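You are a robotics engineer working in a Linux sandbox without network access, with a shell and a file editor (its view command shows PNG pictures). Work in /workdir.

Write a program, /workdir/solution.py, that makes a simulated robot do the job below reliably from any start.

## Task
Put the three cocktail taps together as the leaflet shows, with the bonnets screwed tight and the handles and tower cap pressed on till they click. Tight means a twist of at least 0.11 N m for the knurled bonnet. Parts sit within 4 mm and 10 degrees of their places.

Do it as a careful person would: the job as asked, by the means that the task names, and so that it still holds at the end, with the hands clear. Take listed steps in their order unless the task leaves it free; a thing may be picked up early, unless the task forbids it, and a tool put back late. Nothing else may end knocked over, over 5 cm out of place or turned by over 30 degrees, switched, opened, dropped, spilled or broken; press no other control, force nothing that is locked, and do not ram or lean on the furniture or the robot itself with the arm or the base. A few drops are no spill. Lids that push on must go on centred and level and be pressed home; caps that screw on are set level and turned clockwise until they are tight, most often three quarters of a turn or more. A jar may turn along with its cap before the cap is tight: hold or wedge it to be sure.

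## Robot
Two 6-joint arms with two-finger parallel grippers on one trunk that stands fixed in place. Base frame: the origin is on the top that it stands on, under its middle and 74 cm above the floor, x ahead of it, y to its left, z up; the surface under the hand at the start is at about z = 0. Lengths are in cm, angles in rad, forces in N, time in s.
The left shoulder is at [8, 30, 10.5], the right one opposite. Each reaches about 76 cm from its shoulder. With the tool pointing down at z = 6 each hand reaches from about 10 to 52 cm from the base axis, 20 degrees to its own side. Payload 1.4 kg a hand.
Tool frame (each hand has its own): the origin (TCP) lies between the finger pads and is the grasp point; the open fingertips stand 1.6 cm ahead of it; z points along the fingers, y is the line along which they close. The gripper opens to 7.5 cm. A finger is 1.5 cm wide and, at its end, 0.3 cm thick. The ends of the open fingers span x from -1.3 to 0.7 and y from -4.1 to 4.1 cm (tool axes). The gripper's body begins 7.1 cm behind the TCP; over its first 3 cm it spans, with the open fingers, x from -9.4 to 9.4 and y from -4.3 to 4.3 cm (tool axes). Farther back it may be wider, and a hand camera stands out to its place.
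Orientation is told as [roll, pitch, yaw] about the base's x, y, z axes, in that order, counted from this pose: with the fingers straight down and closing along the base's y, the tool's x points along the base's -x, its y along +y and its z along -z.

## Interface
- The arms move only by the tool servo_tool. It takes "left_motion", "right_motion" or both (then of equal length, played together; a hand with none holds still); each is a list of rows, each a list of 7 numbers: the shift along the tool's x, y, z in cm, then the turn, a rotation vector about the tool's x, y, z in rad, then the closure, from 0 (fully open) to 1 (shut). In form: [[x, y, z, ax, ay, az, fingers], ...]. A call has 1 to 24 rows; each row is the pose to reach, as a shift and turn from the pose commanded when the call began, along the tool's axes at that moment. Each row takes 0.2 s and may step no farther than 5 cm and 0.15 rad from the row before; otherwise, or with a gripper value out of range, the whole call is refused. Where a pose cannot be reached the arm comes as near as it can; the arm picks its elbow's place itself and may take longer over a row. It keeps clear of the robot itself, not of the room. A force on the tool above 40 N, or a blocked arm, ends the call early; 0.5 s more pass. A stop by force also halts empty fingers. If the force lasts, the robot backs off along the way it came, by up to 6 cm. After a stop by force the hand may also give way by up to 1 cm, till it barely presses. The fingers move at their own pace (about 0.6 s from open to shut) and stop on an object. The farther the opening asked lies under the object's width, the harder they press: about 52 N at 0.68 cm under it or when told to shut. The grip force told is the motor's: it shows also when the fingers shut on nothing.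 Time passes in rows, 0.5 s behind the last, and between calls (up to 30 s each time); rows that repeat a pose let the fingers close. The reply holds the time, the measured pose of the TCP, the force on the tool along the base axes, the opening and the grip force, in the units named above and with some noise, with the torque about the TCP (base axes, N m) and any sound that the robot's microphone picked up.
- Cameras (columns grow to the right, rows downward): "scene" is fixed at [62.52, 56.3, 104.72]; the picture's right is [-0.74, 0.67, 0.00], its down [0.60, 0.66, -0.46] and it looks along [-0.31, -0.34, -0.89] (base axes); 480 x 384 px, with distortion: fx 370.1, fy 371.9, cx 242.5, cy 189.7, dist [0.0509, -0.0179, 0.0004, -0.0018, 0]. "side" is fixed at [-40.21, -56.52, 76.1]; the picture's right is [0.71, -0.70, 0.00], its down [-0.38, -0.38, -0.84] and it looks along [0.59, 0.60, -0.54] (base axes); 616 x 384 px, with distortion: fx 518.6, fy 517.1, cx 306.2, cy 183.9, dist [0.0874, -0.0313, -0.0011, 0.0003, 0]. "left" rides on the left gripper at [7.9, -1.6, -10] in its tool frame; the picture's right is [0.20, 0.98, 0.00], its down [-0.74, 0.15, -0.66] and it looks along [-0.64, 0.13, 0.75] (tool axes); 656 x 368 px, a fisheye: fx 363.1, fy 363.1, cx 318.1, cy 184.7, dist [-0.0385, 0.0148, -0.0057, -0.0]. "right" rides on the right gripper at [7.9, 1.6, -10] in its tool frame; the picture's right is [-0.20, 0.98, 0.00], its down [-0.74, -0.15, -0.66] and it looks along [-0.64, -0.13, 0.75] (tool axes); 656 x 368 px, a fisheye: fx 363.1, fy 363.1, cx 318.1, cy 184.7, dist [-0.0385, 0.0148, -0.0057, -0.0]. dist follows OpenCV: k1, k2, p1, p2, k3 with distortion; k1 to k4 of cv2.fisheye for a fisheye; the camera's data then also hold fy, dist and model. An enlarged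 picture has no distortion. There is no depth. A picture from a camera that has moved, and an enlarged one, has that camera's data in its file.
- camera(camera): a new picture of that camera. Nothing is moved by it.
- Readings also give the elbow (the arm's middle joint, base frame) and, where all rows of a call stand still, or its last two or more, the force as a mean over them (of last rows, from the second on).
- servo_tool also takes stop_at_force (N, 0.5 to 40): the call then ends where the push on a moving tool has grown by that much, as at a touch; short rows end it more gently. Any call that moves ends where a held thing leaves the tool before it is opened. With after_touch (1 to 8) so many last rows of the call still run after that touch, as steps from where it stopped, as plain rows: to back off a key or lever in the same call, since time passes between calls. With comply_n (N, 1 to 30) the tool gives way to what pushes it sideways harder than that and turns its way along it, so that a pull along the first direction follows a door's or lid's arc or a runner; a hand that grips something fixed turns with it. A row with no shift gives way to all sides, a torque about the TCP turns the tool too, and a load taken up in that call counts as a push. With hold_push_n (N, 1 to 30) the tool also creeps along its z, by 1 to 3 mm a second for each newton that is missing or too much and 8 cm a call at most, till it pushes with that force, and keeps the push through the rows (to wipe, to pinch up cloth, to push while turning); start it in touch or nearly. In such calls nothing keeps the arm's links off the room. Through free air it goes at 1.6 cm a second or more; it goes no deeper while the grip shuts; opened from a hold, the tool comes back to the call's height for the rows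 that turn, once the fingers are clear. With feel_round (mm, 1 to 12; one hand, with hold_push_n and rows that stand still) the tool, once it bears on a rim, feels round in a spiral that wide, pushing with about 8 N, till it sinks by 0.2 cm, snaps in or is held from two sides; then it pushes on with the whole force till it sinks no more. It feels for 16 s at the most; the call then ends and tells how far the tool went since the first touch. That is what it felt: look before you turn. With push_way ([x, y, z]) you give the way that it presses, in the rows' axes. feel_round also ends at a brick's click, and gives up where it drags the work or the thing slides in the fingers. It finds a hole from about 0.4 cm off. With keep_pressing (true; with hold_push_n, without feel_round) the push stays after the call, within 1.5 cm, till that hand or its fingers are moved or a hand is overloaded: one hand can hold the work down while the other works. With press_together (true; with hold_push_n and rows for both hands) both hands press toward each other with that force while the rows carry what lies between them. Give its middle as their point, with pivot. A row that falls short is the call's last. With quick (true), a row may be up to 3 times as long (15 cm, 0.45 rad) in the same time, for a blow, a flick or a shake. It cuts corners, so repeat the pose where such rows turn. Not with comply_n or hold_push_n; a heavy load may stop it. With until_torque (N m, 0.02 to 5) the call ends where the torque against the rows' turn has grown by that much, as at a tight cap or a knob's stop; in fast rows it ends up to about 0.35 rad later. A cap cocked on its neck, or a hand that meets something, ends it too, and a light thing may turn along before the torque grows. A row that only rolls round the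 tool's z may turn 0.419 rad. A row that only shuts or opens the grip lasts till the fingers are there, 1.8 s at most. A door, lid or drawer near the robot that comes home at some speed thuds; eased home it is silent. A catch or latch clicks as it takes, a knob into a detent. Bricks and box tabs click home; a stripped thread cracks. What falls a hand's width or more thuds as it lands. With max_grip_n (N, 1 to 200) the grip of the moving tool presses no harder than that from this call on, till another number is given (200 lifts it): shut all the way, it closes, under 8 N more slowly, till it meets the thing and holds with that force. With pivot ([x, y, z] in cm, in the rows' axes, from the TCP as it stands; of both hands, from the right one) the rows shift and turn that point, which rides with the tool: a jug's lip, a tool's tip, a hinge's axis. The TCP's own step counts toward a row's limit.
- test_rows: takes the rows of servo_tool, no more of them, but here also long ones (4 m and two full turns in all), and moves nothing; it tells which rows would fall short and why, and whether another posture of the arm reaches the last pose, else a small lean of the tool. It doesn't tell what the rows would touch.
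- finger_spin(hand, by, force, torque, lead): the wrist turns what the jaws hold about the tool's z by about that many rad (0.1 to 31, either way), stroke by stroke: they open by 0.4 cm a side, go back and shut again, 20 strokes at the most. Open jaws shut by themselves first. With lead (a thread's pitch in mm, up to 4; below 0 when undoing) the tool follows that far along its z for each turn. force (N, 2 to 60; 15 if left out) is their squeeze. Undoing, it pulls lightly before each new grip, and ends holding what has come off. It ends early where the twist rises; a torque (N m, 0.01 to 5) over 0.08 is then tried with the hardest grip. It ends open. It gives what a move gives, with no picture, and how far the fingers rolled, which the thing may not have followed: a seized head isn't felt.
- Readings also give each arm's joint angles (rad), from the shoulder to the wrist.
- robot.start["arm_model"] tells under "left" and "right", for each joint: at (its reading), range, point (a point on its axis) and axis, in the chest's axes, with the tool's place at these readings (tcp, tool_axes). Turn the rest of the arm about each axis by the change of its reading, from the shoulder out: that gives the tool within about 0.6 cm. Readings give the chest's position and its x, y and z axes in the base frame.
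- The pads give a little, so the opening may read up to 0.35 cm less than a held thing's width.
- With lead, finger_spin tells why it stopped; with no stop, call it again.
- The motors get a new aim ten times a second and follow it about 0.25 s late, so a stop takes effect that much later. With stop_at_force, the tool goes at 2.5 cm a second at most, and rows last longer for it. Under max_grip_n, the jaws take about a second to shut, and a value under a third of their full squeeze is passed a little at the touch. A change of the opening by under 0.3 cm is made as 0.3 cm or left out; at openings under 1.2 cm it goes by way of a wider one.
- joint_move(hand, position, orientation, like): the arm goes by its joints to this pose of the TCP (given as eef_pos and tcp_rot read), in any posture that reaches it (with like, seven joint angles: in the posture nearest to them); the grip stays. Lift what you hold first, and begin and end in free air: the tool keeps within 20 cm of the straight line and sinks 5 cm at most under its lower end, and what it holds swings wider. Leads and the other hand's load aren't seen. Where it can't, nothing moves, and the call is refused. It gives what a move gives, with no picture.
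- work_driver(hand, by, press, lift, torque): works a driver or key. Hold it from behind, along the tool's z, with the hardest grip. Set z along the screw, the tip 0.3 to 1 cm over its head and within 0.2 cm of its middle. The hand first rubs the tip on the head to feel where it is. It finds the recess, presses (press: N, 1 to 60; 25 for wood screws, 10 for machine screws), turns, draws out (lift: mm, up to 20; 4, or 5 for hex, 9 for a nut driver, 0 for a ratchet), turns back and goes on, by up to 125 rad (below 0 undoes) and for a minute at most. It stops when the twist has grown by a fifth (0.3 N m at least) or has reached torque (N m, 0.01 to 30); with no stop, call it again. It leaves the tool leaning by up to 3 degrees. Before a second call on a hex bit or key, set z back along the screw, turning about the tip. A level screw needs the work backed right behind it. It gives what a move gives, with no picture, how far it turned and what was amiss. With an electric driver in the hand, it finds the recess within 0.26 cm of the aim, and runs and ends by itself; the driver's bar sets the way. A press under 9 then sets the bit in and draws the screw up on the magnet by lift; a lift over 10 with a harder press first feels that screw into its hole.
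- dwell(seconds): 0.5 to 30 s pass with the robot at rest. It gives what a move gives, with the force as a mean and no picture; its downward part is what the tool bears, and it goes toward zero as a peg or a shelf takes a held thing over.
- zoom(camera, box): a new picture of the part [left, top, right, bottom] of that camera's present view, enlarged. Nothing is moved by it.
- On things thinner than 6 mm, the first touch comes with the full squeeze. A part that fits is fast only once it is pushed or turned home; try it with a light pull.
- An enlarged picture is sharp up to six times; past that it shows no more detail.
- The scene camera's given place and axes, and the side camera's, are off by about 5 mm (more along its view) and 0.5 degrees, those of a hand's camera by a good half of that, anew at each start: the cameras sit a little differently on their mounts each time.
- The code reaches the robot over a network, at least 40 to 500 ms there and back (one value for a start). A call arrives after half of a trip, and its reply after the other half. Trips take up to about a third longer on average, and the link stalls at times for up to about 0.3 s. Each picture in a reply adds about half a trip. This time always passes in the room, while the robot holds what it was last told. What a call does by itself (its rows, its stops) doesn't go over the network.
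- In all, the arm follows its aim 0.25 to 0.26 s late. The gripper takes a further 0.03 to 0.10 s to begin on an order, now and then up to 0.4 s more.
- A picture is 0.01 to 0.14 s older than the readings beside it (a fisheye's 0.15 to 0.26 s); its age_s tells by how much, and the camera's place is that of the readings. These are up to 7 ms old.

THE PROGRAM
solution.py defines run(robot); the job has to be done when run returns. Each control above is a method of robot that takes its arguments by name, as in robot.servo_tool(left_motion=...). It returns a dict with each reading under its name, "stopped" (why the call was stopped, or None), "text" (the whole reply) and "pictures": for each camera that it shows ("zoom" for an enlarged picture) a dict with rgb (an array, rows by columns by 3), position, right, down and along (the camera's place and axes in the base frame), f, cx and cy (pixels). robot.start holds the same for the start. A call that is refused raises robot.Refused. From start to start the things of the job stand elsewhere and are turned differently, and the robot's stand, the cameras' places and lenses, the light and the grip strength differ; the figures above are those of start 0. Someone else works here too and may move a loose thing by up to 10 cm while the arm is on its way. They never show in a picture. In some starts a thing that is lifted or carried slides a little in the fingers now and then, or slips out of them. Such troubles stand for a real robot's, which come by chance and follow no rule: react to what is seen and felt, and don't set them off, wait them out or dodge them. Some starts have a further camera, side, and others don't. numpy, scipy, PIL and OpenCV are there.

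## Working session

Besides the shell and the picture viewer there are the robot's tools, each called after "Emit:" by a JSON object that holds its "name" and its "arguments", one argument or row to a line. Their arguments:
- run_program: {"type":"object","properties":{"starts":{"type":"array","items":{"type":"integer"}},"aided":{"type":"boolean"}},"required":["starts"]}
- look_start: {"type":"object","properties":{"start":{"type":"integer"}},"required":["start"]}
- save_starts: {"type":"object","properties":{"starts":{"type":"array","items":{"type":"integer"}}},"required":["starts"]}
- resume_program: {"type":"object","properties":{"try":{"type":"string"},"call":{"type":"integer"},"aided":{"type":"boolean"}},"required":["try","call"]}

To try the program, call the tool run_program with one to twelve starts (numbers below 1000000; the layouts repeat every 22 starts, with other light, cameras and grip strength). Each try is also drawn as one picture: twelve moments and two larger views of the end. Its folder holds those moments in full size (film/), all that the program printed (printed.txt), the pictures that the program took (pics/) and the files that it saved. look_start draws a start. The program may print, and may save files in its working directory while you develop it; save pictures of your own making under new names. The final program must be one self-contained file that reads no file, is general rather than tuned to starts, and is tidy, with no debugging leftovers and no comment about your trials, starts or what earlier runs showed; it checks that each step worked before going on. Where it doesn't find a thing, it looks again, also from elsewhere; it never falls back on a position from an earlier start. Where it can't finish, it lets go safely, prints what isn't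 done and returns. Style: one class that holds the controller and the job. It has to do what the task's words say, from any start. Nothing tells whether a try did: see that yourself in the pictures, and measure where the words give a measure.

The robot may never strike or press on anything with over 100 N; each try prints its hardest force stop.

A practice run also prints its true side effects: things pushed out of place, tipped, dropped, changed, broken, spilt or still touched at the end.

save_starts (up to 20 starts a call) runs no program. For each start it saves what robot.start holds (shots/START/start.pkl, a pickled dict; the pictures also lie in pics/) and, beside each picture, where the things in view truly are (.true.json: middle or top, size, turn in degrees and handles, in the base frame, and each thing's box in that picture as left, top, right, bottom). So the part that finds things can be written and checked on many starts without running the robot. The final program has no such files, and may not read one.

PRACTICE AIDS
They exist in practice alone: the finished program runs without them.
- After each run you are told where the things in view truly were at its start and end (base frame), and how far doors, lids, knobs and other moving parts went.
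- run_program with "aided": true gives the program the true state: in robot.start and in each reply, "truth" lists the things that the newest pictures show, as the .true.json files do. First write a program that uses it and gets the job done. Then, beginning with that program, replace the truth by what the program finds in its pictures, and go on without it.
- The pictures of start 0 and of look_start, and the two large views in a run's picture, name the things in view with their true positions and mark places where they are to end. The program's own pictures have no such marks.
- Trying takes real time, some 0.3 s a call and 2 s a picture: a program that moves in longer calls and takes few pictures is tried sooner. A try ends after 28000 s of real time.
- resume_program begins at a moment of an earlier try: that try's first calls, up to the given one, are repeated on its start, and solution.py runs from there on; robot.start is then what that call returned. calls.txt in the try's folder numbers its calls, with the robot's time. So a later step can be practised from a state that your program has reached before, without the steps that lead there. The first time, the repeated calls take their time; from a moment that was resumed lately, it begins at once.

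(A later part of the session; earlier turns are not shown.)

```bash
cd /workdir && cat src/c_shapes.py
```

```text
# ---------------------------------------------------------------- the things

def fingers(width):
    """The gripper's fingers in the tool frame."""
    tip, corner = ($t0x, 0, $t0z), ($b0x, 0, $b0z)
    back = [($a0x, $a0y, $a0z), ($a1x, $a1y, $a1z), ($a2x, $a2y, $a2z)]
    slant = [($b1x, $b1y, $b1z), ($b2x, $b2y, $b2z)]
    pieces = ([tip, corner, *back[:2], slant[0], (0.45, 0, -0.7), (-0.6, 0.15, 1.5), (-2.4, 0.05, -0.6)],
              [*back[1:], slant[1], (0.45, 0, -0.7), (-2.4, 0.05, -0.6), (0.4, 0.4, -6), (0.4, 2.4, -6),
               (-7, 0.6, -6), (-7, 2.3, -6)])
    finger = shape(solids=[ConvexHull(p).equations * [1, 1, 1, -1] for p in pieces],
                   lines=[(tip, corner), (tip, back[0]), back[:2], back[1:], slant])
    hand = joined(*[(np.diag([1, k, 1, 1]) @ shift(y=width / 2), finger) for k in (1, -1)])
    hand.solids.append(block((-9.7, -6.3, -12), (1.1, 6.3, -6.0)))
    return hand


FINGERTIPS = edges(fingers(0), Z, 0.15)[0]


def touching(poses, spot, way):
    """Shifts tool poses so that the shut fingertips come down to a spot's height and up to it along a way.
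    Also gives how far above their lowest point they touch."""
    skin = FINGERTIPS @ np.swapaxes(poses[:, :3, :3], 1, 2)
    lowest = skin[..., 2].min(1)
    ahead = np.where(skin[..., 2] < lowest[:, None] + 1.05, skin @ way, -9)
    first = ahead > ahead.max(1, keepdims=True) - 0.03
    touch = (skin * first[..., None]).sum(1) / first.sum(1)[:, None]
    poses = poses.copy()
    poses[:, :3, 3] = spot - np.c_[touch[:, :2], lowest]
    return poses, touch[:, 2] - lowest


TAPS = (7.8, 0.0, -7.8)
NECK_X, NECK_Z, SLOT_X, SLOT_Z, COLUMN_Z, SEAT_X, PLATE_Z = $fx, 19.4, $sx, $sz, $colz, $seatx, 0.6
BADGES, FLAT, ROUND = ("red", "orange", "green"), ("tray", "grate"), ("cap", "lever", "bush", "bonnet", "handle")
RACK_ROW = (7.0, 0.0, -7.0)


def tower_shape():
    top = [(-4.8, y, 18.5) for y in (-9.8, -5.5, -2.5, 2.5, 5.5, 9.8)]
    sides = [(x, y, 16.6) for x in (-6.6, -3.0) for y in (-10, -5, -3, 3, 5, 10)]
    column = [(2.6 * np.cos(a), 2.6 * np.sin(a), z) for a in np.arange(6) * 60 * DEG for z in (4, 10)]
    body = shape(
        solids=[cone($cr, 0, $cr, COLUMN_Z, 20), block((-3.2, -1.6, 15), (-1, 1.6, 18.4))]
        + moved(shift(SEAT_X), walls(5.08, 12.59, 0.4, $seatz)),
        lines=frame(SEAT_X - $seata, SEAT_X + $seata, -$seatb, $seatb, $seatz),
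        rings=[ring(Z * COLUMN_Z, $cr), ring(Z * COLUMN_Z, $cri), ring(Z * $footz, $fr)]
        + [ring((x, y, PLATE_Z), 0.48) for x in ($wx0, $wx1) for y in ($wy, -$wy)],
        cones=[(Z * 2, Z * 19.9, $cr, $cr)],
        paint=[("brass", p) for p in top + sides + column]
        + [("dark", (x, y, PLATE_Z)) for x in (-15, -9, 1) for y in (-10, -5, 5, 10)])
    tap = shape(
        solids=[block((SLOT_X - $sw, -$sl, 18), (SLOT_X + $sw, $sl, SLOT_Z)),
                rod((NECK_X, 0, 16.5), (NECK_X, 0, NECK_Z), $fro, 12), rod((-6.5, 0, 16.4), (-11.4, 0, 16.4), 1.2),
                rod((-6.5, 0, 16.4), (-7.7, 0, 16.4), 1.6), rod((-11.2, 0, 16.4), (-12.5, 0, 15.3), 0.9, 6),
                rod((-12.6, 0, 15.6), (-13.07, 0, 12.3), 0.55, 8)],
        lines=frame(SLOT_X - $hw, SLOT_X + $hw, -$hl, $hl, SLOT_Z)
        + frame(SLOT_X - $sw, SLOT_X + $sw, -$sl, $sl, SLOT_Z),
        rings=[ring((NECK_X, 0, NECK_Z), r) for r in ($fro, $fri)],
        cones=[((NECK_X, 0, 17.7), (NECK_X, 0, NECK_Z - 0.1), $fro, $fro),
               (($sp0x, 0, 14.4), ($sp1x, 0, 12.6), $sp0r, $sp0r)])
    bar = rounded(($bx0, -$by, $bz0), ($bx1, $by, $bz1), $br)
    plate = rounded(($px0, -$py, $pz0), ($px1, $py, PLATE_Z), $pr)
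    return joined(*[(np.eye(4), s) for s in (body, bar, plate)], *[(shift(y=y), tap) for y in TAPS])


def badge_shape(colour):
    disc = lathe([(0, -$dt), ($dr, -$dt), ($dr, $dt), (0, $dt)],
                 [(colour, (x, y, z)) for x, y in ((1.5, 0), (-1.5, 0), (1.2, 1.2), (-1.2, -1.2)) for z in (0.4, -0.4)])
    tab = shape(solids=[block((-0.25, -$tabw, 0), (0.25, $tabw, 1.7))],
                lines=[((x, y, 0.2), (x, y, 1.6)) for x in (-0.25, 0.25) for y in (-$tabw, $tabw)]
                + frame(-$tabt, $tabt, -$tabb, $tabb, $tabz))
    middle = shift(z=$dz) @ turn(1, np.pi / 2)
    return altered(joined((middle, disc), (np.eye(4), tab)), disc=middle)


def rack_shape():
    board = shape(solids=[block((-$rx0, -$ry, 0), ($rx1, $ry, 1.4))],
                  lines=frame(-$rx0, $rx1, -$ry, $ry, 1.4) + frame(-$rx2, $rx3, -$ry2, $ry2, 0),
                  paint=[("wood", (x, y, 1.4)) for x in (-6, -2.7, 2.7, 6) for y in (-9.5, -3.5, 3.5, 9.5)])
    holder = shape(solids=[block((-0.75, -1.45, 1.4), (0.75, 1.45, $holdz))])
    return joined((np.eye(4), board), *[(shift(y=y), holder) for y in RACK_ROW])


def tray_shape():
    a, b, h = $traya, $trayb, 2.2

    def sides(a, b, z):
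        return [((x, 0.6 - b, z), (x, b - 0.6, z)) for x in (a, -a)] + [((0.6 - a, y, z), (a - 0.6, y, z)) for y in (b, -b)]

    return shape(solids=[block((-a, -b, 0), (a, b, 0.15)), *walls(a, b, 0.15, h)],
                 lines=sides($rima, $rimb, h) + sides(a, b, $trayl),
                 soft=frame(-$trayc, $trayc, -$trayd, $trayd, 0.15))


def grate_shape():
    a, b, h = $ga, $gb, $gh
    bars = shape(solids=[block((-a, -b, 0.8), (a, b, h))]
                 + [block((x - 0.2, -b, 0), (x + 0.2, b, h)) for x in (a - 0.2, 0.2 - a)],
                 lines=frame(-a, a, -b, b, h) + [((x, -b, 0), (x, b, 0)) for x in (a, -a)]
                 + [((-3.5, y + d, h), (3.5, y + d, h)) for y in np.linspace(-$gs, $gs, 18) for d in ($gw, -$gw)],
                 paint=[("dark", (x, y, h)) for x in (-3, 0, 3) for y in np.linspace(-10.5, 10.5, 8)])
    tab = rounded((-$gta, -$gtb, h), ($gta, $gtb, $gtz), 0.1)
    return altered(joined((np.eye(4), bars), (shift(y=$gty), tab), (shift(y=-$gty), tab)), pitch=2 * $gs / 17)


def band(colour, r, *heights):
    """Paint all round a turned shape."""
    return [(colour, (r * np.cos(a), r * np.sin(a), z)) for a in np.arange(6) * 60 * DEG for z in heights]


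def leaflet_shape():
    corners = [(0, -21, 0.3), (0, 21, 0.3), (14.85, 21, 26), (14.85, -21, 26)]
    return shape(solids=[ConvexHull(corners + [(17, 21, 0), (17, -21, 0)]).equations * [1, 1, 1, -1]],
                 lines=zip(corners, corners[1:] + corners[:1]),
                 paint=[("white", (14.85 * k, y, 0.4 + 25.7 * k)) for k in (0.03, 0.5, 0.97) for y in (-20, -9, 9, 20)])


SHAPES = {
    "leaflet": leaflet_shape(),
    "tower": tower_shape(), "rack": rack_shape(), "tray": tray_shape(), "grate": grate_shape(),
    **{colour: badge_shape(colour) for colour in BADGES},
    "cap": lathe([(0, 0), ($c0r, 0), ($c0r, $c0z), ($c1r, $c0z), ($c1r, $c1z), ($c2r, $c2z), (0.5, $c3z), (0, $c3z)],
                 band("brass", 1.7, 2.7) + band("brass", 2.7, 1.4)),
    "lever": lathe([(0, 0), ($l0r, 0), ($l1r, $l1z), ($l1r, $l2z), ($l2r, $l3z), ($l2r, $l4z), ($l3r, 4.6), (0, 4.6)]),
    "bush": lathe([(0, 0), ($ur, 0), ($ur3, $uz), ($ur2, $uH), ($uh, $uH), ($uh, 0.9)],
                  [("white", (x, y, 1.0)) for x in (-0.5, 0.5) for y in (-0.5, 0.5)]),
    "bonnet": lathe([(0, 0), ($nr, 0), ($nr, $nz), ($nr2, 2.2), ($nh, 2.2), ($nh, 2.0)], [("dark", Z * 2.2)]),
    "handle": lathe([(0, 0), ($h0r, 0), ($h0r, $h0z), ($h1r, $h0z), ($h2r, $h2z), ($h3r, $h3z), ($h4r, $h4z),
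                     ($h5r, $h5z), (0.3, 8.2), (0, 8.2)], band("brown", 1.1, 4.5, 6, 7.2)),
}
SHAPES["stocked rack"] = joined((np.eye(4), SHAPES["rack"]), *[
    (shift(x, y, 1.4), altered(SHAPES[kind], paint=[])) for y in RACK_ROW
    for x, kind in ((0, "red"), (5.2, "handle"))])
HULLS = {kind: hull(s, 1.5) for kind, s in SHAPES.items()}
BOUNDS = {kind: np.percentile(hull(s, 0.2), (0, 100), axis=0) + [[-0.5], [0.5]] for kind, s in SHAPES.items()}
# How a thing may lie once it has fallen, and how high the tops are on which it may land.
RESTS = {kind: [toppled(SHAPES[kind], a * DEG) for a in angles] for kind, angles in {
    "tray": (0,), "grate": (0,), "cap": (0, 90, 180), "bonnet": (0, 90, 180), "bush": (0, 90), "lever": (0, 94.4),
    "handle": (0, 86.6), **dict.fromkeys(BADGES, (0, 90))}.items()}
TOPS = {"tower": PLATE_Z, "rack": 1.4, "tray": 0.15, "grate": 1.5}
# What a fit has to reach to count: the share of its edges found, its colours, and the share of it that shows.
PROOF = {"leaflet": (0.72, 0.4, 0.5), "stocked rack": (0.68, 0.35, 0.55), "grate": (0.7, 0, 0.45),
         "tray": (0.66, 0, 0.6), "cap": (0.65, 0.5, 0.45), "bush": (0.6, 0.5, 0.7), "bonnet": (0.52, 0, 0.75),
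         "lever": (0.5, 0, 0.5), "handle": (0.6, 0, 0.5), **dict.fromkeys(BADGES, (0.55, 0.3, 0.5))}
# The things on the table, the most striking first, and the score from which a place is worth a closer look.
LIKELY = {"leaflet": 0.4, "stocked rack": 0.38, "grate": 0.42, "tray": 0.42, "cap": 0.42, "bush": 0.55, "bonnet": 0.25}
RANK = {kind: i for i, kind in enumerate(LIKELY)}
TABLE = np.array([[-46.0, -52.0], [32.0, 58.0]])       # the top about the tower; walls stand behind and to the left
SPOTS = np.mgrid[TABLE[0, 0]:TABLE[1, 0] + 1:2, TABLE[0, 1]:TABLE[1, 1] + 1:2, 0:1][..., 0].transpose(1, 2, 0)


def thing_at(kind, pose):
    return Record(kind=kind, pose=pose, lost=pose is None, fell=False, tumbled=False, placed=False, done=False)


def is_round(kind, pose):
    """Whether a thing at a pose is the same however it is turned on the table."""
    return kind in ROUND and abs(pose[2, 2]) > 0.7


def alike(kind, pose):
    """The poses at which a thing lies as it does at the given one."""
    poses = pose @ turn(2, np.arange(0, 360, 10 if kind in ROUND else 180) * DEG)
    if kind == "bush" and pose[2, 2] < 0.7:
        return np.vstack([poses, poses @ shift(z=1) @ turn(1, np.pi)])
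    return poses[:1] if kind in BADGES and pose[2, 2] > 0.7 else poses


def covers(thing, points):
    """Which points lie within the outline of a thing, seen from above."""
    back = inv(levelled(thing.pose, 0))
    outer, local = apply(back @ thing.pose, HULLS[thing.kind])[:, :2], apply(back, points)[:, :2]
    return ((local > outer.min(0) - 0.5) & (local < outer.max(0) + 0.5)).all(1)


def propped(kind, pose, out, rise, overhang=0.0):
    """The pose of a lying thing once that side of it which lies toward out rests on something."""
    flat = levelled(pose, 0)
    points = apply(inv(flat) @ pose, HULLS[kind])
    hinge = out * (points @ out).min() + Z * points[:, 2].min()
    slope = np.arctan(rise / (np.ptp(points @ out) - overhang))
    return flat @ twist(np.r_[hinge, np.cross(out, Z) * slope]) @ shift(*-hinge) @ inv(flat) @ pose


def middle_of(kind, pose):
    return apply(pose, BOUNDS[kind].mean(0))


def pushes(kind, pose):
    """Where a fingertip can move a thing along, which way it presses there, and the ways it can then go.
    On a flat top it drags the thing."""
    flat = levelled(pose, 0)[:3, :3]
    ways = turn(2, np.arange(12) * 30 * DEG)[:, :3, :3] @ flat
    points = apply(pose, hull(SHAPES[kind], 0.3))
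    foot = np.r_[middle_of(kind, pose)[:2], points[:, 2].min() + 0.1]
    sides = [(apply(pose, spot), flat @ way) for spot, way in PARTS[kind].faces] or [
        (foot + R[:, 0] * local[np.abs(local[:, 1]) < 1, 0].min(), R[:, 0]) for R in ways for local in [(points - foot) @ R]]
    tops = [apply(pose, (x, y, 1.5)) for x in (-3.1, 3.1) for y in (-10.2, 10.2) if kind == "grate"]
    if kind in BADGES and abs(pose[2, 2]) < 0.3:
        tops = [apply(pose, 4 * Z) + 0.3 * Z]
    return [(spot, way, [way]) for spot, way in sides] + [(spot, -Z, ways[:, :, 0]) for spot in tops]


def pushed(kind, pose, spot, way, step=1.5):
    """The poses that a thing goes through as a spot on it is moved along, step by step."""
    while True:
        lever = (spot - middle_of(kind, pose)) * [1, 1, 0]
        angle = np.cross(lever, way)[2] * step / (GYRATION ** 2 + lever @ lever)
        pose, spot = shift(*spot + step * way) @ turn(2, angle) @ shift(*-spot) @ pose, spot + step * way
        yield pose


def holds(spot, width, tilts, best, yaws=(0,), bite=0.1, floor=0.12, margin=2.2, cost=0.0, out=0 * X):
    """Ways to hold a thing, with the fingers reaching past a spot on it by bite, but no lower than floor.
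    out leads away from the thing where it is held by a wall."""
    ways = []
    for tilt, yaw in product(tilts, yaws):
        pose = shift(*spot) @ pointing(tilt, yaw) @ shift(-np.clip(tilt / 100, -0.3, 0.15), 0, bite - 1.6)
        lowest = apply(pose, [(0.6, 0, 1.6), (-0.65, 0, 1.5), (-1.3, 0, 0.7)])[:, 2].min()
        ways.append(Record(pose=shift(z=max(floor - lowest, 0)) @ pose, width=width, opening=min(width + margin, 7.5),
                           cost=cost + 0.03 * abs(tilt - best), out=out, low=False))
    return ways


def rescue(kind, height, width, yaws=(0, 180), margin=2.2):
    """Ways to pick up a thing that has fallen over, at a height on its axis."""
    return [altered(hold, pose=inv(rest) @ hold.pose, low=spot[2] < 1)
            for rest in RESTS[kind][1:] for spot in [apply(rest, height * Z)]
            for hold in holds(spot, width, range(-50, 55, 10), 0, yaws, min(spot[2], 1.2), 0.08, margin)]


def both_sides(ways):
    return ways + [altered(hold, pose=turn(2, np.pi) @ hold.pose, out=-hold.out) for hold in ways]


def faces(spots, normal, thickness):
    """Where a wall, and its like at the other side of a thing, can be pushed: (spot, way)."""
    return [(np.multiply(spot, (k, k, 1)) - way * thickness / 2, way)
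            for spot in spots for k in (1, -1) for way in (normal, -normal)]


def part(holds, squeeze, depth, lift, rescue=(), aside=0.0, faces=(), click=False):
    """depth: how far it goes in. lift: how far it is raised to be carried. aside: how far beside its place
    it is set down, to be pushed there."""
    return Record(holds=holds, squeeze=squeeze, depth=depth, lift=lift, rescue=list(rescue), aside=aside, faces=faces,
                  click=click)


GYRATION = 7.0      # how far from their middle the friction of the tray and the grate acts
LOW, STEEP = range(-30, 50, 10), (-40, -30, -20, -10, 0, 10, *range(20, 65, 5), 70)
PARTS = {
    "tray": part(both_sides(holds((0, 11.87, 0), 0.35, LOW, 10, (0, 180), floor=0.65, cost=0.5, out=Y)
                            + [hold for y in (0, -8, 8) for hold in holds(
                                (4.37, y, 0), 0.35, LOW, 10, (90, -90), floor=0.65, cost=abs(y) / 5, out=X)]),
                 200, 0.63, 3.0, aside=3.7,
                 faces=faces([(4.35, y, 1.15) for y in (0, -3, 3, -9, 9)], X, 0.3) + faces([(0, 11.85, 1.15)], Y, 0.3)),
    "grate": part(both_sides(holds((0, 11, 1.85), 1.05, LOW, 15, (0, 180), floor=1.7, out=Y)), 200, 1.8, 3.0, aside=4.0,
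                  faces=faces([(0, 11, 2.1)], Y, 1.04) + faces([(0, 11, 2.1)], X, 2.4)),
    "cap": part(holds(0.9 * Z, 5.4, STEEP, 20), 60, 0.95, 3.0, rescue("cap", 1.5, 5.4), click=True),
    "lever": part(holds(2.4 * Z, 0.8, range(15, 80, 5), 25, bite=0.3), 40, 1.6, 3.6, rescue("lever", 2.9, 0.8)),
    "bush": part(holds(0.38 * Z, 1.9, STEEP, 25), 25, 3.0, 4.4, rescue("bush", 0.65, 1.9)),
    "bonnet": part(holds(0.4 * Z, 2.9, STEEP, 25), 40, 3.3, 4.9, rescue("bonnet", 1.0, 2.9)),
    "handle": part(holds(5.2 * Z, 2.36, range(25, 75, 5), 35, bite=0.6), 60, 1.5, 4.0, rescue("handle", 5.8, 2.36),
                   click=True),
    **dict.fromkeys(BADGES, part(
        holds(3.6 * Z, 0.62, range(25, 75, 5), 35, (90, -90))
        + [altered(hold, pose=shift(z=-0.9) @ hold.pose)
           for hold in holds(4.0 * Z, 5.0, range(25, 95, 5), 35, (0, 180), 1.4, margin=1.3)],
        40, 1.4, 3.6, rescue("red", 4.0, 5.0, (0, 25, -25, 45, -45, 180, 155, -155, 135, -135), 1.6)))}

# The leaflet's steps, each a list of parts with their places.
TAP_PARTS = {"lever": 17.8, "bush": 19.4, "bonnet": 19.1, "handle": 20.9}
THREAD = 0.5        # how far a bonnet sinks as it is screwed down
STROKE_STEP = 7.5 * DEG
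STEPS = [[("tray", shift(SEAT_X, 0, PLATE_Z))], [("grate", shift(SEAT_X, 0, 1.0))], [("cap", shift(z=19.0))],
         [(colour, shift(SLOT_X, y, 18.6)) for colour, y in zip(BADGES, TAPS)]] \
    + [[(kind, shift(NECK_X, y, z)) for y in taps] for taps in (TAPS[:1], TAPS[1:]) for kind, z in TAP_PARTS.items()]
```

```bash
cd /workdir && sed -n 1,300p src/f_work.py
```

```text
    # ------------------------------------------------------------ planning

    def in_range(self, arm, poses):
        """Which of some tool poses the arm's joints about allow."""
        q = solve_joints(inv(self.foot(arm, arm.flaws)) @ poses)
        return np.flatnonzero(((q > LIMITS[0] - 0.15) & (q < LIMITS[1] + 0.15)).all(1))

    def freedom(self, arm, poses, width, but, lifts):
        """Rates tool poses by the room about the arm, there and with the hand raised and drawn back."""
        rating, near = np.full(len(poses), -9.0), self.in_range(arm, poses)
        q = self.joints_for(arm, np.array([shift(z=up) @ poses[near] @ shift(z=-back) for up, back in lifts]))
        ok = ((q > LIMITS[0]) & (q < LIMITS[1])).all((0, 2)) & ~near_any(q, arm.barred).any(0)
        if ok.any():
            gap = self.gaps(arm, q[:, ok].reshape(-1, 6), width, but=but, finesse=12, alone=True).min(0)
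            strain = np.square(2 * (q[0, ok] - LIMITS.mean(0)) / (LIMITS[1] - LIMITS[0])) @ [0.2, 0.2, 0.2, 0, 0.5, 0.4]
            gap = gap.reshape(len(lifts), -1).min(0)
            rating[near[ok]] = np.where(gap > 0.3, 1 + np.minimum(gap, 2.5) - 0.5 * strain, gap - 0.3)
        return rating

    def grips(self, arm, thing, at, holds, setting=False):
        """For each hold, the rating and the pose of the best way to apply it to a thing at a pose."""
        part = PARTS[thing.kind]
        ats = at[None] if thing.kind in FLAT else alike(thing.kind, at)
        aside = setting and part.aside and at[2, 3] > 0.3
        poses = np.array([ats @ shift(*(part.aside * hold.out + part.depth * Z) * bool(aside)) @ hold.pose
                          for hold in holds])
        openings, ratings = np.array([hold.opening for hold in holds]), np.zeros(poses.shape[:2])
        for opening in np.unique(openings):
            same = openings == opening
            ratings[same] = self.freedom(arm, np.vstack(poses[same]), opening, [thing],
                                         [(0, 0), (part.lift, 0), (2, 3)]).reshape(-1, len(ats))
        return ratings.max(1), poses[np.arange(len(holds)), ratings.argmax(1)]

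    def clear_spots(self, thing, rests):
        """Free places on the table where a thing can be laid in any of these ways."""
        others = [other for other in self.things if other is not thing]
        spots = apply(self.stand, [(x, y, 0) for x in (22, 32, 42) for y in range(-48, 49, 12)]) * [1, 1, 0]
        places = [shift(*spot) @ turn(2, a * DEG) @ rest for spot in spots for rest in rests
                  for a in ((0,) if is_round(thing.kind, rest) else range(0, 360, 90))]
        around = [np.vstack([apply(place, HULLS[thing.kind]) + 3 * way for way in (X, -X, Y, -Y, 0 * X)])
                  for place in places]
        return [place for place, points in zip(places, around)
                if (points[:, :2] > TABLE[0] + 3).all() and not self.occupied(points, others).any()]

    def raised_spots(self, thing):
        """Free places on the rack for a small upright thing. There a hand can take it from a flatter angle."""
        if thing.kind not in ("bush", "bonnet") or thing.pose[2, 2] < 0.7:
            return []
        places = [rack.pose @ shift(x, y, TOPS["rack"]) for rack in self.things if rack.kind == "rack"
                  for x, y in product((-5.5, -2.8, 2.8, 5.5), (-8.5, -3.5, 3.5, 8.5))]
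        return [place for place in places
                if distance(apply(place, HULLS[thing.kind]) + 0.6 * Z, self.solids([thing])).min() > 0.5]

    def stations(self, thing):
        """Free places where a thing can be set down to be taken anew."""
        rests = RESTS[thing.kind][:2 if thing.pose[2, 2] < 0.7 else 1]
        if thing.kind in ("cap", "bonnet") and thing.pose[2, 2] < -0.7:
            rests = [shift(z=0.6) @ toppled(SHAPES[thing.kind], 98 * DEG)]
        if thing.kind not in BADGES:
            return self.clear_spots(thing, rests) + self.raised_spots(thing)
        return self.clear_spots(thing, rests[1:]) + [
            place @ turn(2, a * DEG) for _, place in STEPS[3] for a in (0, 180)
            if all(other.lost or norm(other.pose[:3, 3] - place[:3, 3]) > 2 for other in self.things)]

    def plan(self, thing, goal):
        """The arm, the hold and the place for a thing's next move: its goal, or else a station on the way."""
        holds = PARTS[thing.kind].holds + (PARTS[thing.kind].rescue if thing.pose[2, 2] < 0.7 else [])
        places = [goal, goal @ turn(2, np.pi)] if thing.kind in FLAT or thing.kind in BADGES and thing.tumbled else [goal]
        goals = len(places)

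        def rate(at, setting=False):
            return np.array([self.grips(arm, thing, at, holds, setting)[0] for arm in self.arms])

        def worth(take, put):
            least = np.minimum(take, put)
            return np.where(least > 0, least + 0.1 * np.maximum(take, put) - [hold.cost for hold in holds], -99)

        take, tables = rate(thing.pose), np.array([rate(place, True) for place in places])
        if worth(take, tables).max() < 1.2 and min(take.max(), tables.max()) > 0:
            places += self.stations(thing)
            tables = np.array([*tables, *map(rate, places[goals:])])
        onward = np.where(np.arange(len(places)) < goals, 99.0, -99.0)
        links = np.array([worth(table, tables).max((1, 2)) for table in tables])
        for _ in range(3):
            onward = np.maximum(onward, np.minimum(links, onward).max(1) - 1.2)
        values = np.minimum(worth(take, tables) - 1.2 * (onward < 99)[:, None, None], onward[:, None, None])
        values += 0.01 * worth(take, tables) - np.array(
            [0.4 * abs(heading(inv(thing.pose) @ place)) * (thing.kind in FLAT) for place in places])[:, None, None]
        n, i, j = np.unravel_index(values.argmax(), values.shape)
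        return Record(value=values.max(), thing=thing, arm=self.arms[i], hold=holds[j], place=places[n], final=n < goals)

    # ------------------------------------------------------------ taking things

    def on_tower(self, thing):
        return not thing.lost and (thing.kind == "tower" or thing.placed or thing.pose[2, 3] > 10)

    def reach_for(self, arm, thing, pose, opening):
        """Brings the open hand near a pose at a thing and looks at it. Gives the pose as it then should be."""
        hold = inv(thing.pose) @ pose
        self.use(arm)
        self.open_to(arm, opening)
        arm.drift = np.eye(4)
        self.travel(arm, self.joints_for(arm, shift(z=2) @ pose @ shift(z=-3)))
        if self.on_tower(thing):
            self.sight_place(arm, pose[:3, 3])
            found = thing.placed or self.sight_on_tower(arm, thing)
        else:
            seen = self.inspect(arm, thing, 1.5, pose[:3, 3] if PARTS[thing.kind].aside else None, True)
            found, thing.pose = seen.sure, seen.pose if seen.sure else thing.pose
        if not found:
            thing.lost, thing.fell, thing.placed = True, thing.fell or self.on_tower(thing), False
            raise Setback("the %s is not where it was" % thing.kind)
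        return thing.pose @ hold

    def fetch(self, arm, thing, hold):
        part = PARTS[thing.kind]
        pose = self.grips(arm, thing, thing.pose, [hold])[1][0]
        thing.pose = pose @ inv(hold.pose)
        pose = self.reach_for(arm, thing, pose, hold.opening)
        thing.lost = True
        arm.barred.append(self.joints_for(arm, pose))       # till this grip has proved good
        self.approach(arm, pose, (1.8, 0.6) if hold.low else (1.8, 0.6, 0), 0.08)
        if hold.low and self.slide(arm, shift(z=-0.6) @ pose, step=0.2, stop_at_force=8):
            self.slide(arm, shift(z=0.1) @ self.tool(arm))
        thing.grip, thing.hold = inv(self.tool(arm)) @ thing.pose, hold
        self.grasp(arm, hold.width, part.squeeze)
        arm.held, thing.lost, thing.placed = thing, False, False
        pose = self.tool(arm)
        stop = self.slide(arm, shift(z=part.lift) @ pose, step=0.5, stop_at_force=22)
        if stop and ("out of reach" not in stop or (self.tool(arm) - pose)[2, 3] < part.lift - 1.6):
            self.slide(arm, pose, step=0.5, stop_at_force=10)
            arm.held, thing.lost, thing.fell = None, True, True
            raise Setback("the %s did not come up" % thing.kind)
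        arm.barred.pop()

    def approach(self, arm, pose, heights, tolerance):
        """Comes down on a pose in stages, each of which takes out what the joints' friction left over."""
        if not self.within_limits(self.joints_for(arm, shift(z=heights[-1]) @ pose)):
            arm.barred.append(self.joints(arm))
            raise Setback("a pose is out of the %s arm's reach" % arm.name)
        for height in heights:
            if self.slide(arm, shift(z=height) @ pose, step=0.5, stop_at_force=14):
                height = self.tool(arm)[2, 3] - pose[2, 3] + 0.2
                if height > heights[-1] + 0.9 and arm.held is None:
                    arm.barred.append(self.joints_for(arm, shift(z=heights[-1]) @ pose))
                    self.withdraw(arm)
                    raise Setback("something is in the %s hand's way" % arm.name)
                self.slide(arm, shift(z=height) @ pose)
                break
        pose = shift(z=height) @ pose
        for _ in range(3):
            off = (self.tool(arm) - pose)[:3, 3]
            if norm(off * [1, 1, 0.4]) < tolerance or norm(off) > 0.5:
                return
            self.slide(arm, shift(z=np.clip(off[2], -0.1, 0.1)) @ pose)

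    def grasp(self, arm, width, squeeze):
        arm.squeeze = 0.0
        self.play(arm, [arm.read] * 3, max_grip_n=squeeze)
        if not self.holds_width(arm, width):
            raise Setback("the fingers closed on %.1f cm, not on %.1f cm" % (self.reply[arm.name + "_width"], width))

    def holds_width(self, arm, width):
        return -min(0.45, width / 2) < self.reply[arm.name + "_width"] - width < 0.25

    # ------------------------------------------------------------ placing things

    def measure_grip(self, arm, roll=24):
        """Finds from a picture how a small thing lies in the hand, where it may have slid down.
        Gives whether it shows."""
        thing = arm.held
        lo, hi = BOUNDS[thing.kind]
        for _ in range(2):
            pose = self.pose_of(thing)
            view = self.look(arm, apply(pose, (lo + hi) / 2), norm(hi - lo) / 2 + 0.3, [thing])
            seen = track(SHAPES[thing.kind], [shift(z=-sunk) @ pose for sunk in np.arange(0, hi[2] / 3, 0.5)], view, 0.4,
                         [0.2, 0.1, 0.2, 0.03, 0.04, 0.02], inv(thing.grip) @ shift(z=1), roll=roll)
            if seen.match < 0.4:
                return False
            thing.grip = inv(self.tool(arm)) @ seen.pose
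            if norm((seen.pose - pose)[:3, 3]) < 0.4:
                break
        return True

    def sight_place(self, arm, point, but=None):
        """Takes out the arm's error near a point of the tower, from how its camera shows the tower there."""
        marks = self.things[:1] + [thing for thing in self.things[1:] if self.on_tower(thing) and thing is not but
                                   and thing is not arm.held and (thing.done if point[2] > 10 else thing.kind in FLAT)]
        view = self.look(arm, point, 10 if point[2] > 10 else 20, marks)
        seen = track(joined(*[(thing.pose, SHAPES[thing.kind]) for thing in marks]), [np.eye(4)], view, 0.8,
                     [0.3] * 3 + [0.012] * 3, shift(*point))
        if seen.match > 0.55:
            arm.drift = inv(seen.pose) @ arm.drift
        elif point[2] > 10:
            raise Setback("the tower does not show as it should")

    def sight_on_tower(self, arm, thing):
        """Finds just how a small thing sits on the tower. Gives whether it is about where it should be."""
        lo, hi = BOUNDS[thing.kind]
        middle = shift(*(lo + hi) / 2)
        view = self.look(arm, (thing.pose @ middle)[:3, 3], norm(hi - lo) / 2 + 2.5, [thing])
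        seen = track(SHAPES[thing.kind], [shift(z=z) @ thing.pose for z in (0, -0.4, 0.4, 1)], view, 0.3,
                     [0.12, 0.12, 0.5, 0.04, 0.04, 0.01], middle, level=True)
        if seen.match < PROOF[thing.kind][0] - 0.1:
            return False
        thing.pose = seen.pose
        return True

    def face(self, thing, before=None):
        """Brings the camera of a free hand to where it shows most of a thing, away from where a camera was before.
        Gives its arm."""
        points = apply(thing.pose, HULLS[thing.kind])
        points, solids, options = points[::1 + len(points) // 40], self.solids([thing]), []
        for arm in self.arms:
            own = moved(inv(arm.eye), fingers(7.5).solids)
            for q, eye in zip(*self.viewpoints(arm, points.mean(0), 20, 32, alone=True)):
                view = Record(pose=eye, f=363, middle=np.array([340, 170]), size=(680, 340), screens=solids + moved(eye, own))
                steep = min((eye[2, 3] - points[:, 2].mean()) / norm(eye[:3, 3] - points.mean(0)), 0.8)
                anew = 0 if before is None else min(norm(aimed(points.mean(0), before)[:3, 2]
                                                         - aimed(points.mean(0), eye[:3, 3])[:3, 2]), 0.5)
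                options.append((shows(view, points).mean() + 0.7 * steep + anew + self.random.uniform(0, 0.05)
                                - norm((q - self.joints(arm)) * LEVERS) / 500, arm, q))
        if not options:
            raise Setback("no hand's camera gets to face the %s" % thing.kind)
        _, arm, q = max(options, key=lambda option: option[0])
        self.go_and_look(arm, q)
        return arm

    def sight_long(self, thing, goal):
        """Finds how the tray or the grate lies: on the rim of its place, with one side on that, or in its place.
        Gives whether it is in its place."""
        arm, rim = self.face(thing), PARTS[thing.kind].depth
        flat = levelled(thing.pose, goal[2, 3])
        poses = [flat] + [shift(z=rim) @ flat @ turn(2, a * DEG) for a in range(-12, 13, 3)]
        for out, a in product((X, -X, Y, -Y), (-3, 0, 3)):
            overhang = max((flat[:3, 3] - goal[:3, 3]) @ flat[:3, :3] @ out, 0)
            poses.append(propped(thing.kind, flat @ turn(2, a * DEG), out, rim, overhang))
        self.sight_place(arm, goal[:3, 3], thing)
        view = self.look(arm, flat[:3, 3] + Z, 16, [thing])
        seen = track(SHAPES[thing.kind], poses, view, 1.5, [0.5, 0.5, 0.2, 0.015, 0.03, 0.04], shift(z=1.5), level=True)
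        home = fit(SHAPES[thing.kind], goal, [view], [0.1, 0.1, 0.01, 0.001, 0.001, 0.01], (3, 2, 1.2, 0.9), shift(z=1.5))
        if home.match > max(PROOF[thing.kind][0] - 0.03, seen.match - 0.045):
            thing.pose = home.pose
            return True
        if seen.match < 0.6:
            thing.lost, thing.fell, thing.placed = True, True, False
            raise Setback("the %s does not show where it was put" % thing.kind)
        thing.pose = seen.pose
        return False

    def put(self, arm, place):
        """Carries the held thing to a place, sets it there and lets go."""
        thing = arm.held
        part = PARTS[thing.kind]
        place = self.grips(arm, thing, place, [thing.hold], True)[1][0] @ inv(thing.hold.pose)
        pose = place @ inv(thing.grip)
        self.use(arm)
        self.travel(arm, self.joints_for(arm, shift(z=part.lift) @ pose))
        if place[2, 3] > 10:
            self.insert(arm, place)
        else:
            if not part.aside:
                self.measure_grip(arm)
            elif place[2, 3] > 0.3:
                self.sight_place(arm, pose[:3, 3])
            pose = place @ inv(thing.grip)
            self.approach(arm, pose, (1.5, 0.5, 0.25), 0.08)
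            self.slide(arm, shift(z=-0.25) @ pose, step=0.25, stop_at_force=8)
        self.release(arm, place)

    def set_aside(self, arm):
        """Stands the held thing on a free spot of the table."""
        thing = arm.held
        hold = altered(thing.hold, pose=inv(thing.grip))
        pose = max((self.grips(arm, thing, place, [hold]) for place in self.clear_spots(thing, RESTS[thing.kind][:2])),
                   key=lambda option: option[0][0])[1][0]
        self.use(arm)
        self.travel(arm, self.joints_for(arm, shift(z=3) @ pose))
        self.slide(arm, shift(z=-0.3) @ pose, step=0.3, stop_at_force=10)
        self.release(arm, pose @ thing.grip)
        thing.lost = thing.fell = True

    def insert(self, arm, place):
        """Lowers the held thing into or onto its place. If it stays on a rim, it is tried a little nearer and farther."""
        thing = arm.held
        depth = PARTS[thing.kind].depth
        for farther in (0, 0.15, -0.15, 0.3, -0.3):
            if not self.measure_grip(arm):
                raise Setback("the %s does not show in the hand" % thing.kind)
            self.slide(arm, shift(z=depth + 0.8) @ place @ inv(thing.grip), step=0.4)
            self.sight_place(arm, place[:3, 3] + Z * depth)
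            pose = place @ inv(thing.grip)
            pose = shift(*farther * pose[:2, 2] / norm(pose[:2, 2])) @ pose
            self.approach(arm, pose, (depth + 0.5, depth + 0.25), 0.06)
            self.lower(arm, pose)
            self.measure_grip(arm, 0)
            off = (self.pose_of(thing) - place)[:3, 3]
            if norm(off[:2]) < 0.6 and off[2] < 0.55:
                return
```

```bash
cd /workdir && sed -n 301,540p src/f_work.py; cat src/g_job.py
```

```text
            self.slide(arm, shift(*(self.tool(arm) - pose)[:2, 3], depth + 0.8) @ pose, step=0.4)
        arm.barred.append(self.joints_for(arm, pose))
        raise Setback("the %s does not go in" % thing.kind)

    def lower(self, arm, pose):
        """Lowers the held thing till it bears. Where that is too early, it feels round for the hole."""
        self.slide(arm, shift(z=-0.3) @ pose, step=0.25, stop_at_force=10)
        height = self.tool(arm)[2, 3] - pose[2, 3]
        if height > 0.45:
            k = np.linspace(0, 1, 23)
            spiral = 0.4 * np.minimum(k / 0.6, (1 - k) / 0.3).clip(0, 1) * np.exp(6j * np.pi * k)
            self.follow(arm, np.array([shift(p.real, p.imag, height - 0.5) @ pose for p in spiral]))
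            self.slide(arm, shift(z=-0.3) @ pose, step=0.25, stop_at_force=10)

    def press_home(self, thing):
        """Presses on a thing's top with the shut fingers, harder and harder, till it clicks.
        The soft joints are aimed beyond their places by just so much that the push is straight down."""
        top = apply(thing.pose, Z * (BOUNDS[thing.kind][1, 2] - 0.5))
        prod = self.prod(thing, self.touches(top, -Z, 75 if thing.kind == "handle" else 20), 0 * Z)
        if prod.value < -9:
            raise Setback("no finger gets at the %s to press it" % thing.kind)
        arm = prod.arm
        pose = self.reach_for(arm, thing, prod.begin, 0)
        self.approach(arm, pose, (0, -0.4), 0.1)
        aim = slack = self.joints(arm)
        per_newton = give(aim)
        for force in range(0, 32, 4):
            height = self.tool(arm)[2, 3] - pose[2, 3]
            if self.clicked() or height < -1.3 - 0.1 * force:
                break
            last, aim = aim, aim + 4 * per_newton + self.joints_for(arm, shift(z=height) @ pose) - self.joints(arm)
            if self.shift_aim(arm, last, aim):
                slack = aim
                break
        self.shift_aim(arm, aim, slack)
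        self.withdraw(arm)
        if not self.clicked():
            raise Setback("the %s did not click" % thing.kind)

    def shift_aim(self, arm, old, new):
        """Moves the posture that the arm aims for, wherever it stands itself."""
        return self.play(arm, [*arm.read @ inv(chain(old)[6]) @ chain(spaced([old, new], 0.8))[6]])

    def clicked(self):
        return any("snap" in sound or "click" in sound for sound in self.sounds)

    def release(self, arm, pose):
        thing, arm.held = arm.held, None
        thing.pose = pose
        thing.lost = thing.fell = pose[2, 2] < 0.7
        self.open_to(arm, thing.hold.opening)
        self.withdraw(arm)

    def withdraw(self, arm):
        self.slide(arm, shift(z=2) @ self.tool(arm) @ shift(z=-3))

    # ------------------------------------------------------------ pushing the tray and the grate home

    def push_home(self, thing, goal):
        """Prods the tray or the grate till it sinks into its place. Where it lies beside that, it is lined up first."""
        part = PARTS[thing.kind]
        half = BOUNDS[thing.kind][1] - 0.5
        for _ in range(10):
            goal = max(alike(thing.kind, goal), key=lambda M: M[:3, 0] @ thing.pose[:3, 0])
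            if self.sight_long(thing, goal):
                return
            error = untwist(inv(levelled(thing.pose, 0)) @ levelled(goal, 0))[[0, 1, 5]] * [1, 1, GYRATION]
            height, slopes = thing.pose[2, 3] - goal[2, 3], thing.pose[2, :2] * half[:2]
            if height + np.abs(slopes).sum() < 0.4 and norm(error[:2]) < 0.28:
                return
            lateral = error * (np.abs(error) < max(np.abs(error[:2]).max(), 1.5))
            if height - np.abs(slopes).sum() > 0.3 and norm(lateral) > 0.12:
                error = lateral
            error[:2] -= 0.3 * np.clip(2 * slopes / part.depth, -1, 1)
            self.nudge(thing, error)
        raise Setback("the %s does not settle in its place" % thing.kind)

    def nudge(self, thing, error):
        """Pushes a flat thing at that of its faces which takes out most of an error (x, y, turn * GYRATION)."""
        faces = PARTS[thing.kind].faces
        effects = np.array([np.r_[way[:2], np.cross(spot, way)[2] / GYRATION] for spot, way in faces])
        gains = effects @ error / norm(effects, axis=1)
        best = Record(value=-99)
        for i in np.argsort(-gains):
            worth = 12 * gains[i] / gains.max()
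            if gains[i] > 0.4 * gains.max() and worth + 3 > best.value:
                spot, way, _ = pushes(thing.kind, thing.pose)[i]
                prod = self.prod(thing, self.touches(spot, way), effects[i] @ error * way)
                prod.value, prod.effect = prod.value + worth, effects[i] * gains[i] / norm(effects[i])
                best = max(best, prod, key=lambda prod: prod.value)
        if best.value < 0:
            raise Setback("no finger gets at the %s to push it" % thing.kind)
        self.push(thing, best)
        thing.pose = thing.pose @ shift(*best.effect[:2]) @ turn(2, best.effect[2] / GYRATION)

    def push(self, thing, prod):
        """Moves a thing with the shut fingers: from its side, or pressing on its top."""
        arm = prod.arm
        begin = self.reach_for(arm, thing, prod.begin, 0)
        self.approach(arm, begin, (2.0, 0), 0.15)
        if prod.way[2]:
            self.slide(arm, shift(z=-1) @ begin, step=0.25, stop_at_force=8)
            q = self.joints_for(arm, line(self.tool(arm), shift(*prod.move) @ self.tool(arm)))
            self.play(arm, chain(spaced([q[0], *(p + 5 * give(p) for p in q), q[-1]], 0.6))[6][1:])
        else:
            for _ in range(2):
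                if self.slide(arm, shift(*0.6 * prod.way + prod.move) @ begin, step=0.3, stop_at_force=8):
                    break
        self.slide(arm, shift(*-(0.3 + prod.way[2] ** 2) * prod.way) @ self.tool(arm))
        self.withdraw(arm)

    def pushed_on(self, thing, ways, tried, count=5):
        """The most promising new poses to which one more push takes a thing from the ends of some ways of pushes."""
        kind, solids = thing.kind, self.solids([thing]) + self.room
        feet = [self.foot(arm, arm.flaws)[:2, 3] for arm in self.arms]

        def gap(pose):
            return min(distance(apply(pose, HULLS[kind]) + 0.3 * Z, solids).min(), 0)

        def promise(pose):
            headroom = distance(middle_of(kind, pose) + np.outer((3, 7, 11), Z), solids).clip(0, 7).mean()
            return headroom - max(abs(cdist(apply(pose, HULLS[kind])[:, :2], feet).min() - 35), 10)

        options, further = [], []
        for way in ways:
            for spot, press, towards in pushes(kind, way.pose):
                touch = Record(way=way, spot=spot, press=press, prods=None)
                for toward in towards:
                    passed = islice(pushed(kind, way.pose, spot, toward), 8 if press[2] else 6 if kind in FLAT else 4)
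                    free = takewhile(lambda pose, least=gap(way.pose) - 0.1: gap(pose) > least, passed)
                    options += [(promise(pose), pose, touch, 3 * (n + 1) * toward) for n, pose in enumerate(list(free)[1::2])]
        for worth, pose, touch, move in sorted(options, key=lambda option: -option[0]):
            key, thing.pose = tuple((pose[:2] * [5, 5, 5, 0.4]).round().ravel()), touch.way.pose
            if len(further) < 3 * count and key not in tried:
                touch.prods = touch.prods or self.touches(touch.spot, touch.press, 45 if touch.press[2] else 15)
                prod = self.prod(thing, touch.prods, move)
                if prod.value > -9:
                    tried.add(key)
                    further.append(Record(pose=pose, first=touch.way.first or altered(prod, after=pose),
                                          ease=min(touch.way.ease, prod.value), promise=worth))
        return sorted(further, key=lambda way: -way.promise - way.ease)[:count]

    def shove(self, thing, goal):
        """Makes the first of some pushes that take a thing from where no hand can grasp it to where one can."""
        start, tried = thing.pose, set()
        ways, best = [Record(pose=start, first=None, ease=3)], Record(value=-99)
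        for _ in range(9):
            ways = self.pushed_on(thing, ways, tried)
            for way in ways:
                thing.pose = way.pose
                way.value = self.plan(thing, goal).value + way.ease
            best = max([best, *ways], key=lambda way: way.value)
            if best.value > -9:
                break
        thing.pose = start
        if best.value > -9:
            self.push(thing, best.first)
            thing.pose = best.first.after
        thing.lost = thing.fell = True
        if best.value < -9:
            raise Setback("no arm can carry the %s to its place" % thing.kind)

    def touches(self, spot, way, best=15):
        """For each arm, the free tool poses from which the shut fingers can press on a spot, rated by their
        room and by how near they are to the best tilt. Where they are scarce, they are sought more finely."""
        for step in (15, 6):
            tilt, yaw, roll = np.mgrid[-20:90:step * 2 / 3, 0:360:step, -60:61:step].reshape(3, -1)
            poses, found = shift(*spot) @ pointing(tilt, yaw) @ turn(0, roll * DEG) @ shift(z=-1.5), []
            for arm in self.arms:
                some = self.in_range(arm, poses)
                some = some[::1 + len(some) // 900]
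                begin, above = touching(poses[some], spot - 0.6 * way, way)
                free = self.freedom(arm, begin, 0, [], [(0, 0), (2.5, 0), (2, 3)])
                cost, ok = above + (np.abs(tilt - best) + np.abs(roll))[some] / 60, free > 0
                found.append(Record(arm=arm, way=way, begin=begin[ok], free=free[ok], cost=cost[ok]))
            if sum(len(touch.free) for touch in found) > 3:
                break
        return found

    def prod(self, thing, touches, move):
        """The best of some touches for moving a thing along."""
        best = Record(value=-99)
        for touch in touches:
            ends = shift(*0.6 * touch.way + move) @ touch.begin
            free = np.minimum(touch.free, self.freedom(touch.arm, ends, 0, [thing], [(0, 0), (2, 3)]))
            best = max([best] + [Record(value=free[i] - touch.cost[i], arm=touch.arm, begin=touch.begin[i], way=touch.way,
                                        move=move) for i in np.flatnonzero(free > 0)], key=lambda prod: prod.value)
        return best

    # ------------------------------------------------------------ screwing

    def choose_stroke(self, thing):
        """The arm, the hold and the tool poses, a step apart, of a long clockwise stroke on a thing."""
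        options = []
        for arm, hold in product(self.arms, PARTS[thing.kind].holds):
            poses = shift(*thing.pose[:3, 3]) @ turn(2, -np.arange(-24, 48) * STROKE_STEP) @ hold.pose
            free = self.freedom(arm, poses, hold.opening, [thing], [(0, 0), (-THREAD, 0), (2, 3)]) > 1.6
            ends = np.flatnonzero(np.diff(np.r_[False, free, False])).reshape(-1, 2)
            options += [(min(b - a, 21) - 4 * hold.cost + (b - a) / 10, arm, hold, poses[a:b])
                        for a, b in ends if b - a > 4]
        if not options:
            raise Setback("no arm can turn the %s" % thing.kind)
        _, arm, hold, poses = max(options, key=lambda option: option[0])
        spare = max(len(poses) - 21, 0) // 2
        return arm, hold, poses[spare:spare + 21]

    def follow(self, arm, poses, **options):
        """Moves the tool through poses in the world, once the fingers are where they should be."""
        return self.play(arm, [arm.read, *chain(self.joints_for(arm, poses))[6]], **options)

    def stroke(self, arm, poses, axis):
        """Turns the gripped bonnet through these tool poses. Gives how many it got through, and whether it is tight."""
        stop = self.follow(arm, poses[[*range(1, len(poses)), -1]], hold_push_n=3, until_torque=0.15,
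                           push_way=[*map(float, -self.tool(arm)[2, :3])])
        steps = norm(untwist(inv(poses) @ self.tool(arm))[:, 3:], axis=1).argmin()
        if "torque" not in str(stop) or steps > len(poses) - 3:
            return steps, False
        self.follow(arm, axis @ turn(2, -np.array([3, 6, 9, 12, 12]) * DEG) @ inv(axis) @ self.tool(arm))
        return steps, True

    def screw(self, thing, goal):
        """Turns a bonnet down till two strokes running find it tight. The light grip slips before the thread can strip."""
        arm, hold, poses = self.choose_stroke(thing)
        self.reach_for(arm, thing, poses[0], hold.opening)
        self.approach(arm, poses[0], (1.5, 0), 0.1)
        turned = firm = 0
        while firm < 2 and turned < 5 * 360 * DEG:
            self.grasp(arm, hold.width, 25)
            steps, tight = self.stroke(arm, poses, shift(*goal[:3, 3]))
            firm = tight * (1 + firm * (steps < 3))
            turned += STROKE_STEP * max(steps, 2)
            poses = shift(z=-THREAD * steps * STROKE_STEP / (3.3 * 360 * DEG)) @ poses
            arm.width, arm.squeeze = hold.opening, None
            self.follow(arm, poses[[*range(steps - 1, -1, -1), 0, 0]])
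            self.approach(arm, poses[0], (0,), 0.15)
        self.withdraw(arm)
        thing.pose = shift(z=-THREAD) @ goal
        self.sight_place(arm, goal[:3, 3])
        if firm < 2 or not self.sight_on_tower(arm, thing) or thing.pose[2, 3] > goal[2, 3] - THREAD / 2:
            raise Setback("the bonnet did not go down tight")

    # ------------------------------------------------------------ the job

    def next_move(self, kind, goal):
        """The best move toward a goal of any loose thing of a kind. One that sits on the tower comes first."""
        things = [thing for thing in self.things if thing.kind == kind and not (thing.done or thing.lost)]
        return max((self.plan(thing, goal) for thing in list(filter(self.on_tower, things)) or things),
                   key=lambda move: move.value, default=Record(value=-99, thing=None))

    def best_order(self, step):
        """The order of a step's parts in which they are least in each other's way."""
        options = []
        for order in permutations(step):
            before, values = [dict(vars(thing)) for thing in self.things], []
            for kind, goal in order:
                move = self.next_move(kind, goal)
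                values.append(move.value)
                if move.value > -9:
                    move.thing.pose, move.thing.done = goal, True
            for thing, state in zip(self.things, before):
                vars(thing).update(state)
            options.append((min(values) + 0.2 * sum(values), order))
            if min(values) > 2:
                break
        return max(options, key=lambda option: option[0])[1]

    def bring(self, kind, goal):
        """Carries a thing of a kind to its goal, by way of stations where it has to be taken anew."""
        for _ in range(16):
            if self.piece and self.piece.placed:
                return
            for thing in self.missing(["stocked rack", kind]):
                if thing.lost:
                    self.find_again(thing)
            if not any(arm.held for arm in self.arms):
                move = self.next_move(kind, goal)
                self.piece = move.thing
                if move.value < -9:
                    if any(arm.barred for arm in self.arms):
                        self.unbar()
                    elif self.piece:
                        self.shove(self.piece, goal)
                    continue
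                self.piece.move = move
                self.fetch(move.arm, move.thing, move.hold)
            self.sounds, move = [], self.piece.move
            self.put(move.arm, move.place)
            self.piece.placed = move.final
        raise Setback("the %s does not get to its place" % kind)

    def check_seat(self, thing, goal):
        """Makes sure that a small thing sits in its place."""
        for arm in [arm for arm in self.arms if norm((self.tool(arm) - goal)[:3, 3]) < 15] + [None]:
            arm = arm or self.face(thing)
            self.sight_place(arm, goal[:3, 3] + Z * PARTS[thing.kind].depth)
            if self.sight_on_tower(arm, thing):
                break
        else:
            thing.lost, thing.fell, thing.placed = True, True, False
            raise Setback("the %s does not show in its place" % thing.kind)
        if thing.pose[2, 3] > goal[2, 3] + 0.7 or thing.pose[2, 2] < np.cos(12 * DEG):
            thing.placed = False
            raise Setback("the %s has not sunk into its place" % thing.kind)
        thing.pose = goal

    def fasten(self, thing, goal):
        part = PARTS[thing.kind]
        if part.aside:
            self.push_home(thing, goal)
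        else:
            self.check_seat(thing, goal)
            if thing.kind == "bonnet":
                self.screw(thing, goal)
            if part.click and not self.clicked():
                self.press_home(thing)
            thing.pose = shift(z=-THREAD * (thing.kind == "bonnet")) @ goal
        thing.done = True

    def free_hands(self, loaded_too):
        for arm in self.arms:
            if arm.held is None and arm.squeeze is not None:
                self.open_to(arm, min(max(arm.width, self.reply[arm.name + "_width"] + 1), 7.5))
                self.withdraw(arm)
            elif arm.held and loaded_too:
                self.set_aside(arm)

    def mount(self, kind, goal):
        """Brings a thing of a kind to its goal and makes it fast there."""
        if kind == "grate":
            goal = levelled(next(thing.pose for thing in self.things if thing.kind == "tray"), goal[2, 3])
        self.unbar()

        def attempt(n):
            self.free_hands(n % 3 == 2)
            self.bring(kind, goal)
            self.fasten(self.piece, goal)

        if not self.persist(attempt, 12):
            raise Setback("the %s could not be mounted" % kind)
        self.piece = None
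        self.todo = [(k, place) for k, place in self.todo if k != kind or norm((place - goal)[:3, 3]) > 2]

    def unbar(self):
        for arm in self.arms:
            arm.barred = []

    def persist(self, attempt, times):
        """Makes numbered attempts till one gets through. Gives whether one did."""
        for n in range(times):
            unseen = list(self.unseen)
            try:
                attempt(n)
                return True
            except TROUBLES as trouble:
                self.unseen = unseen
                self.report(trouble)
        return False

    def report(self, trouble):
        print("Setback:", trouble)

    def get_ready(self, attempt):
        for arm in self.arms:
            q, goal = self.joints(arm), self.parking(arm)
            self.swing(arm, [q, np.r_[q[0], goal[1:]], goal])
        self.find_tower()
        self.survey()

    def assemble(self, attempt):
        for step in STEPS:
            for kind, goal in self.best_order(step):
                self.mount(kind, goal)

    def stand_back(self, attempt):
        """Sets down what a hand still holds, at last just where it is, and takes both hands clear."""
        for arm in self.arms:
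            if arm.held and attempt > 1:
                self.slide(arm, shift(z=-self.pose_of(arm.held)[2, 3]) @ self.tool(arm), stop_at_force=10)
                self.release(arm, self.pose_of(arm.held))
        self.free_hands(True)
        self.use(None)

    def work(self):
        if self.persist(self.get_ready, 3):
            self.persist(self.assemble, 1)
        self.persist(self.stand_back, 4)
        if self.todo:
            print("Not done:", ", ".join(kind + " badge" * (kind in BADGES) for kind, _ in self.todo))
        else:
            print("All parts are mounted.")


def run(robot):
    TapAssembly(robot).work()
```

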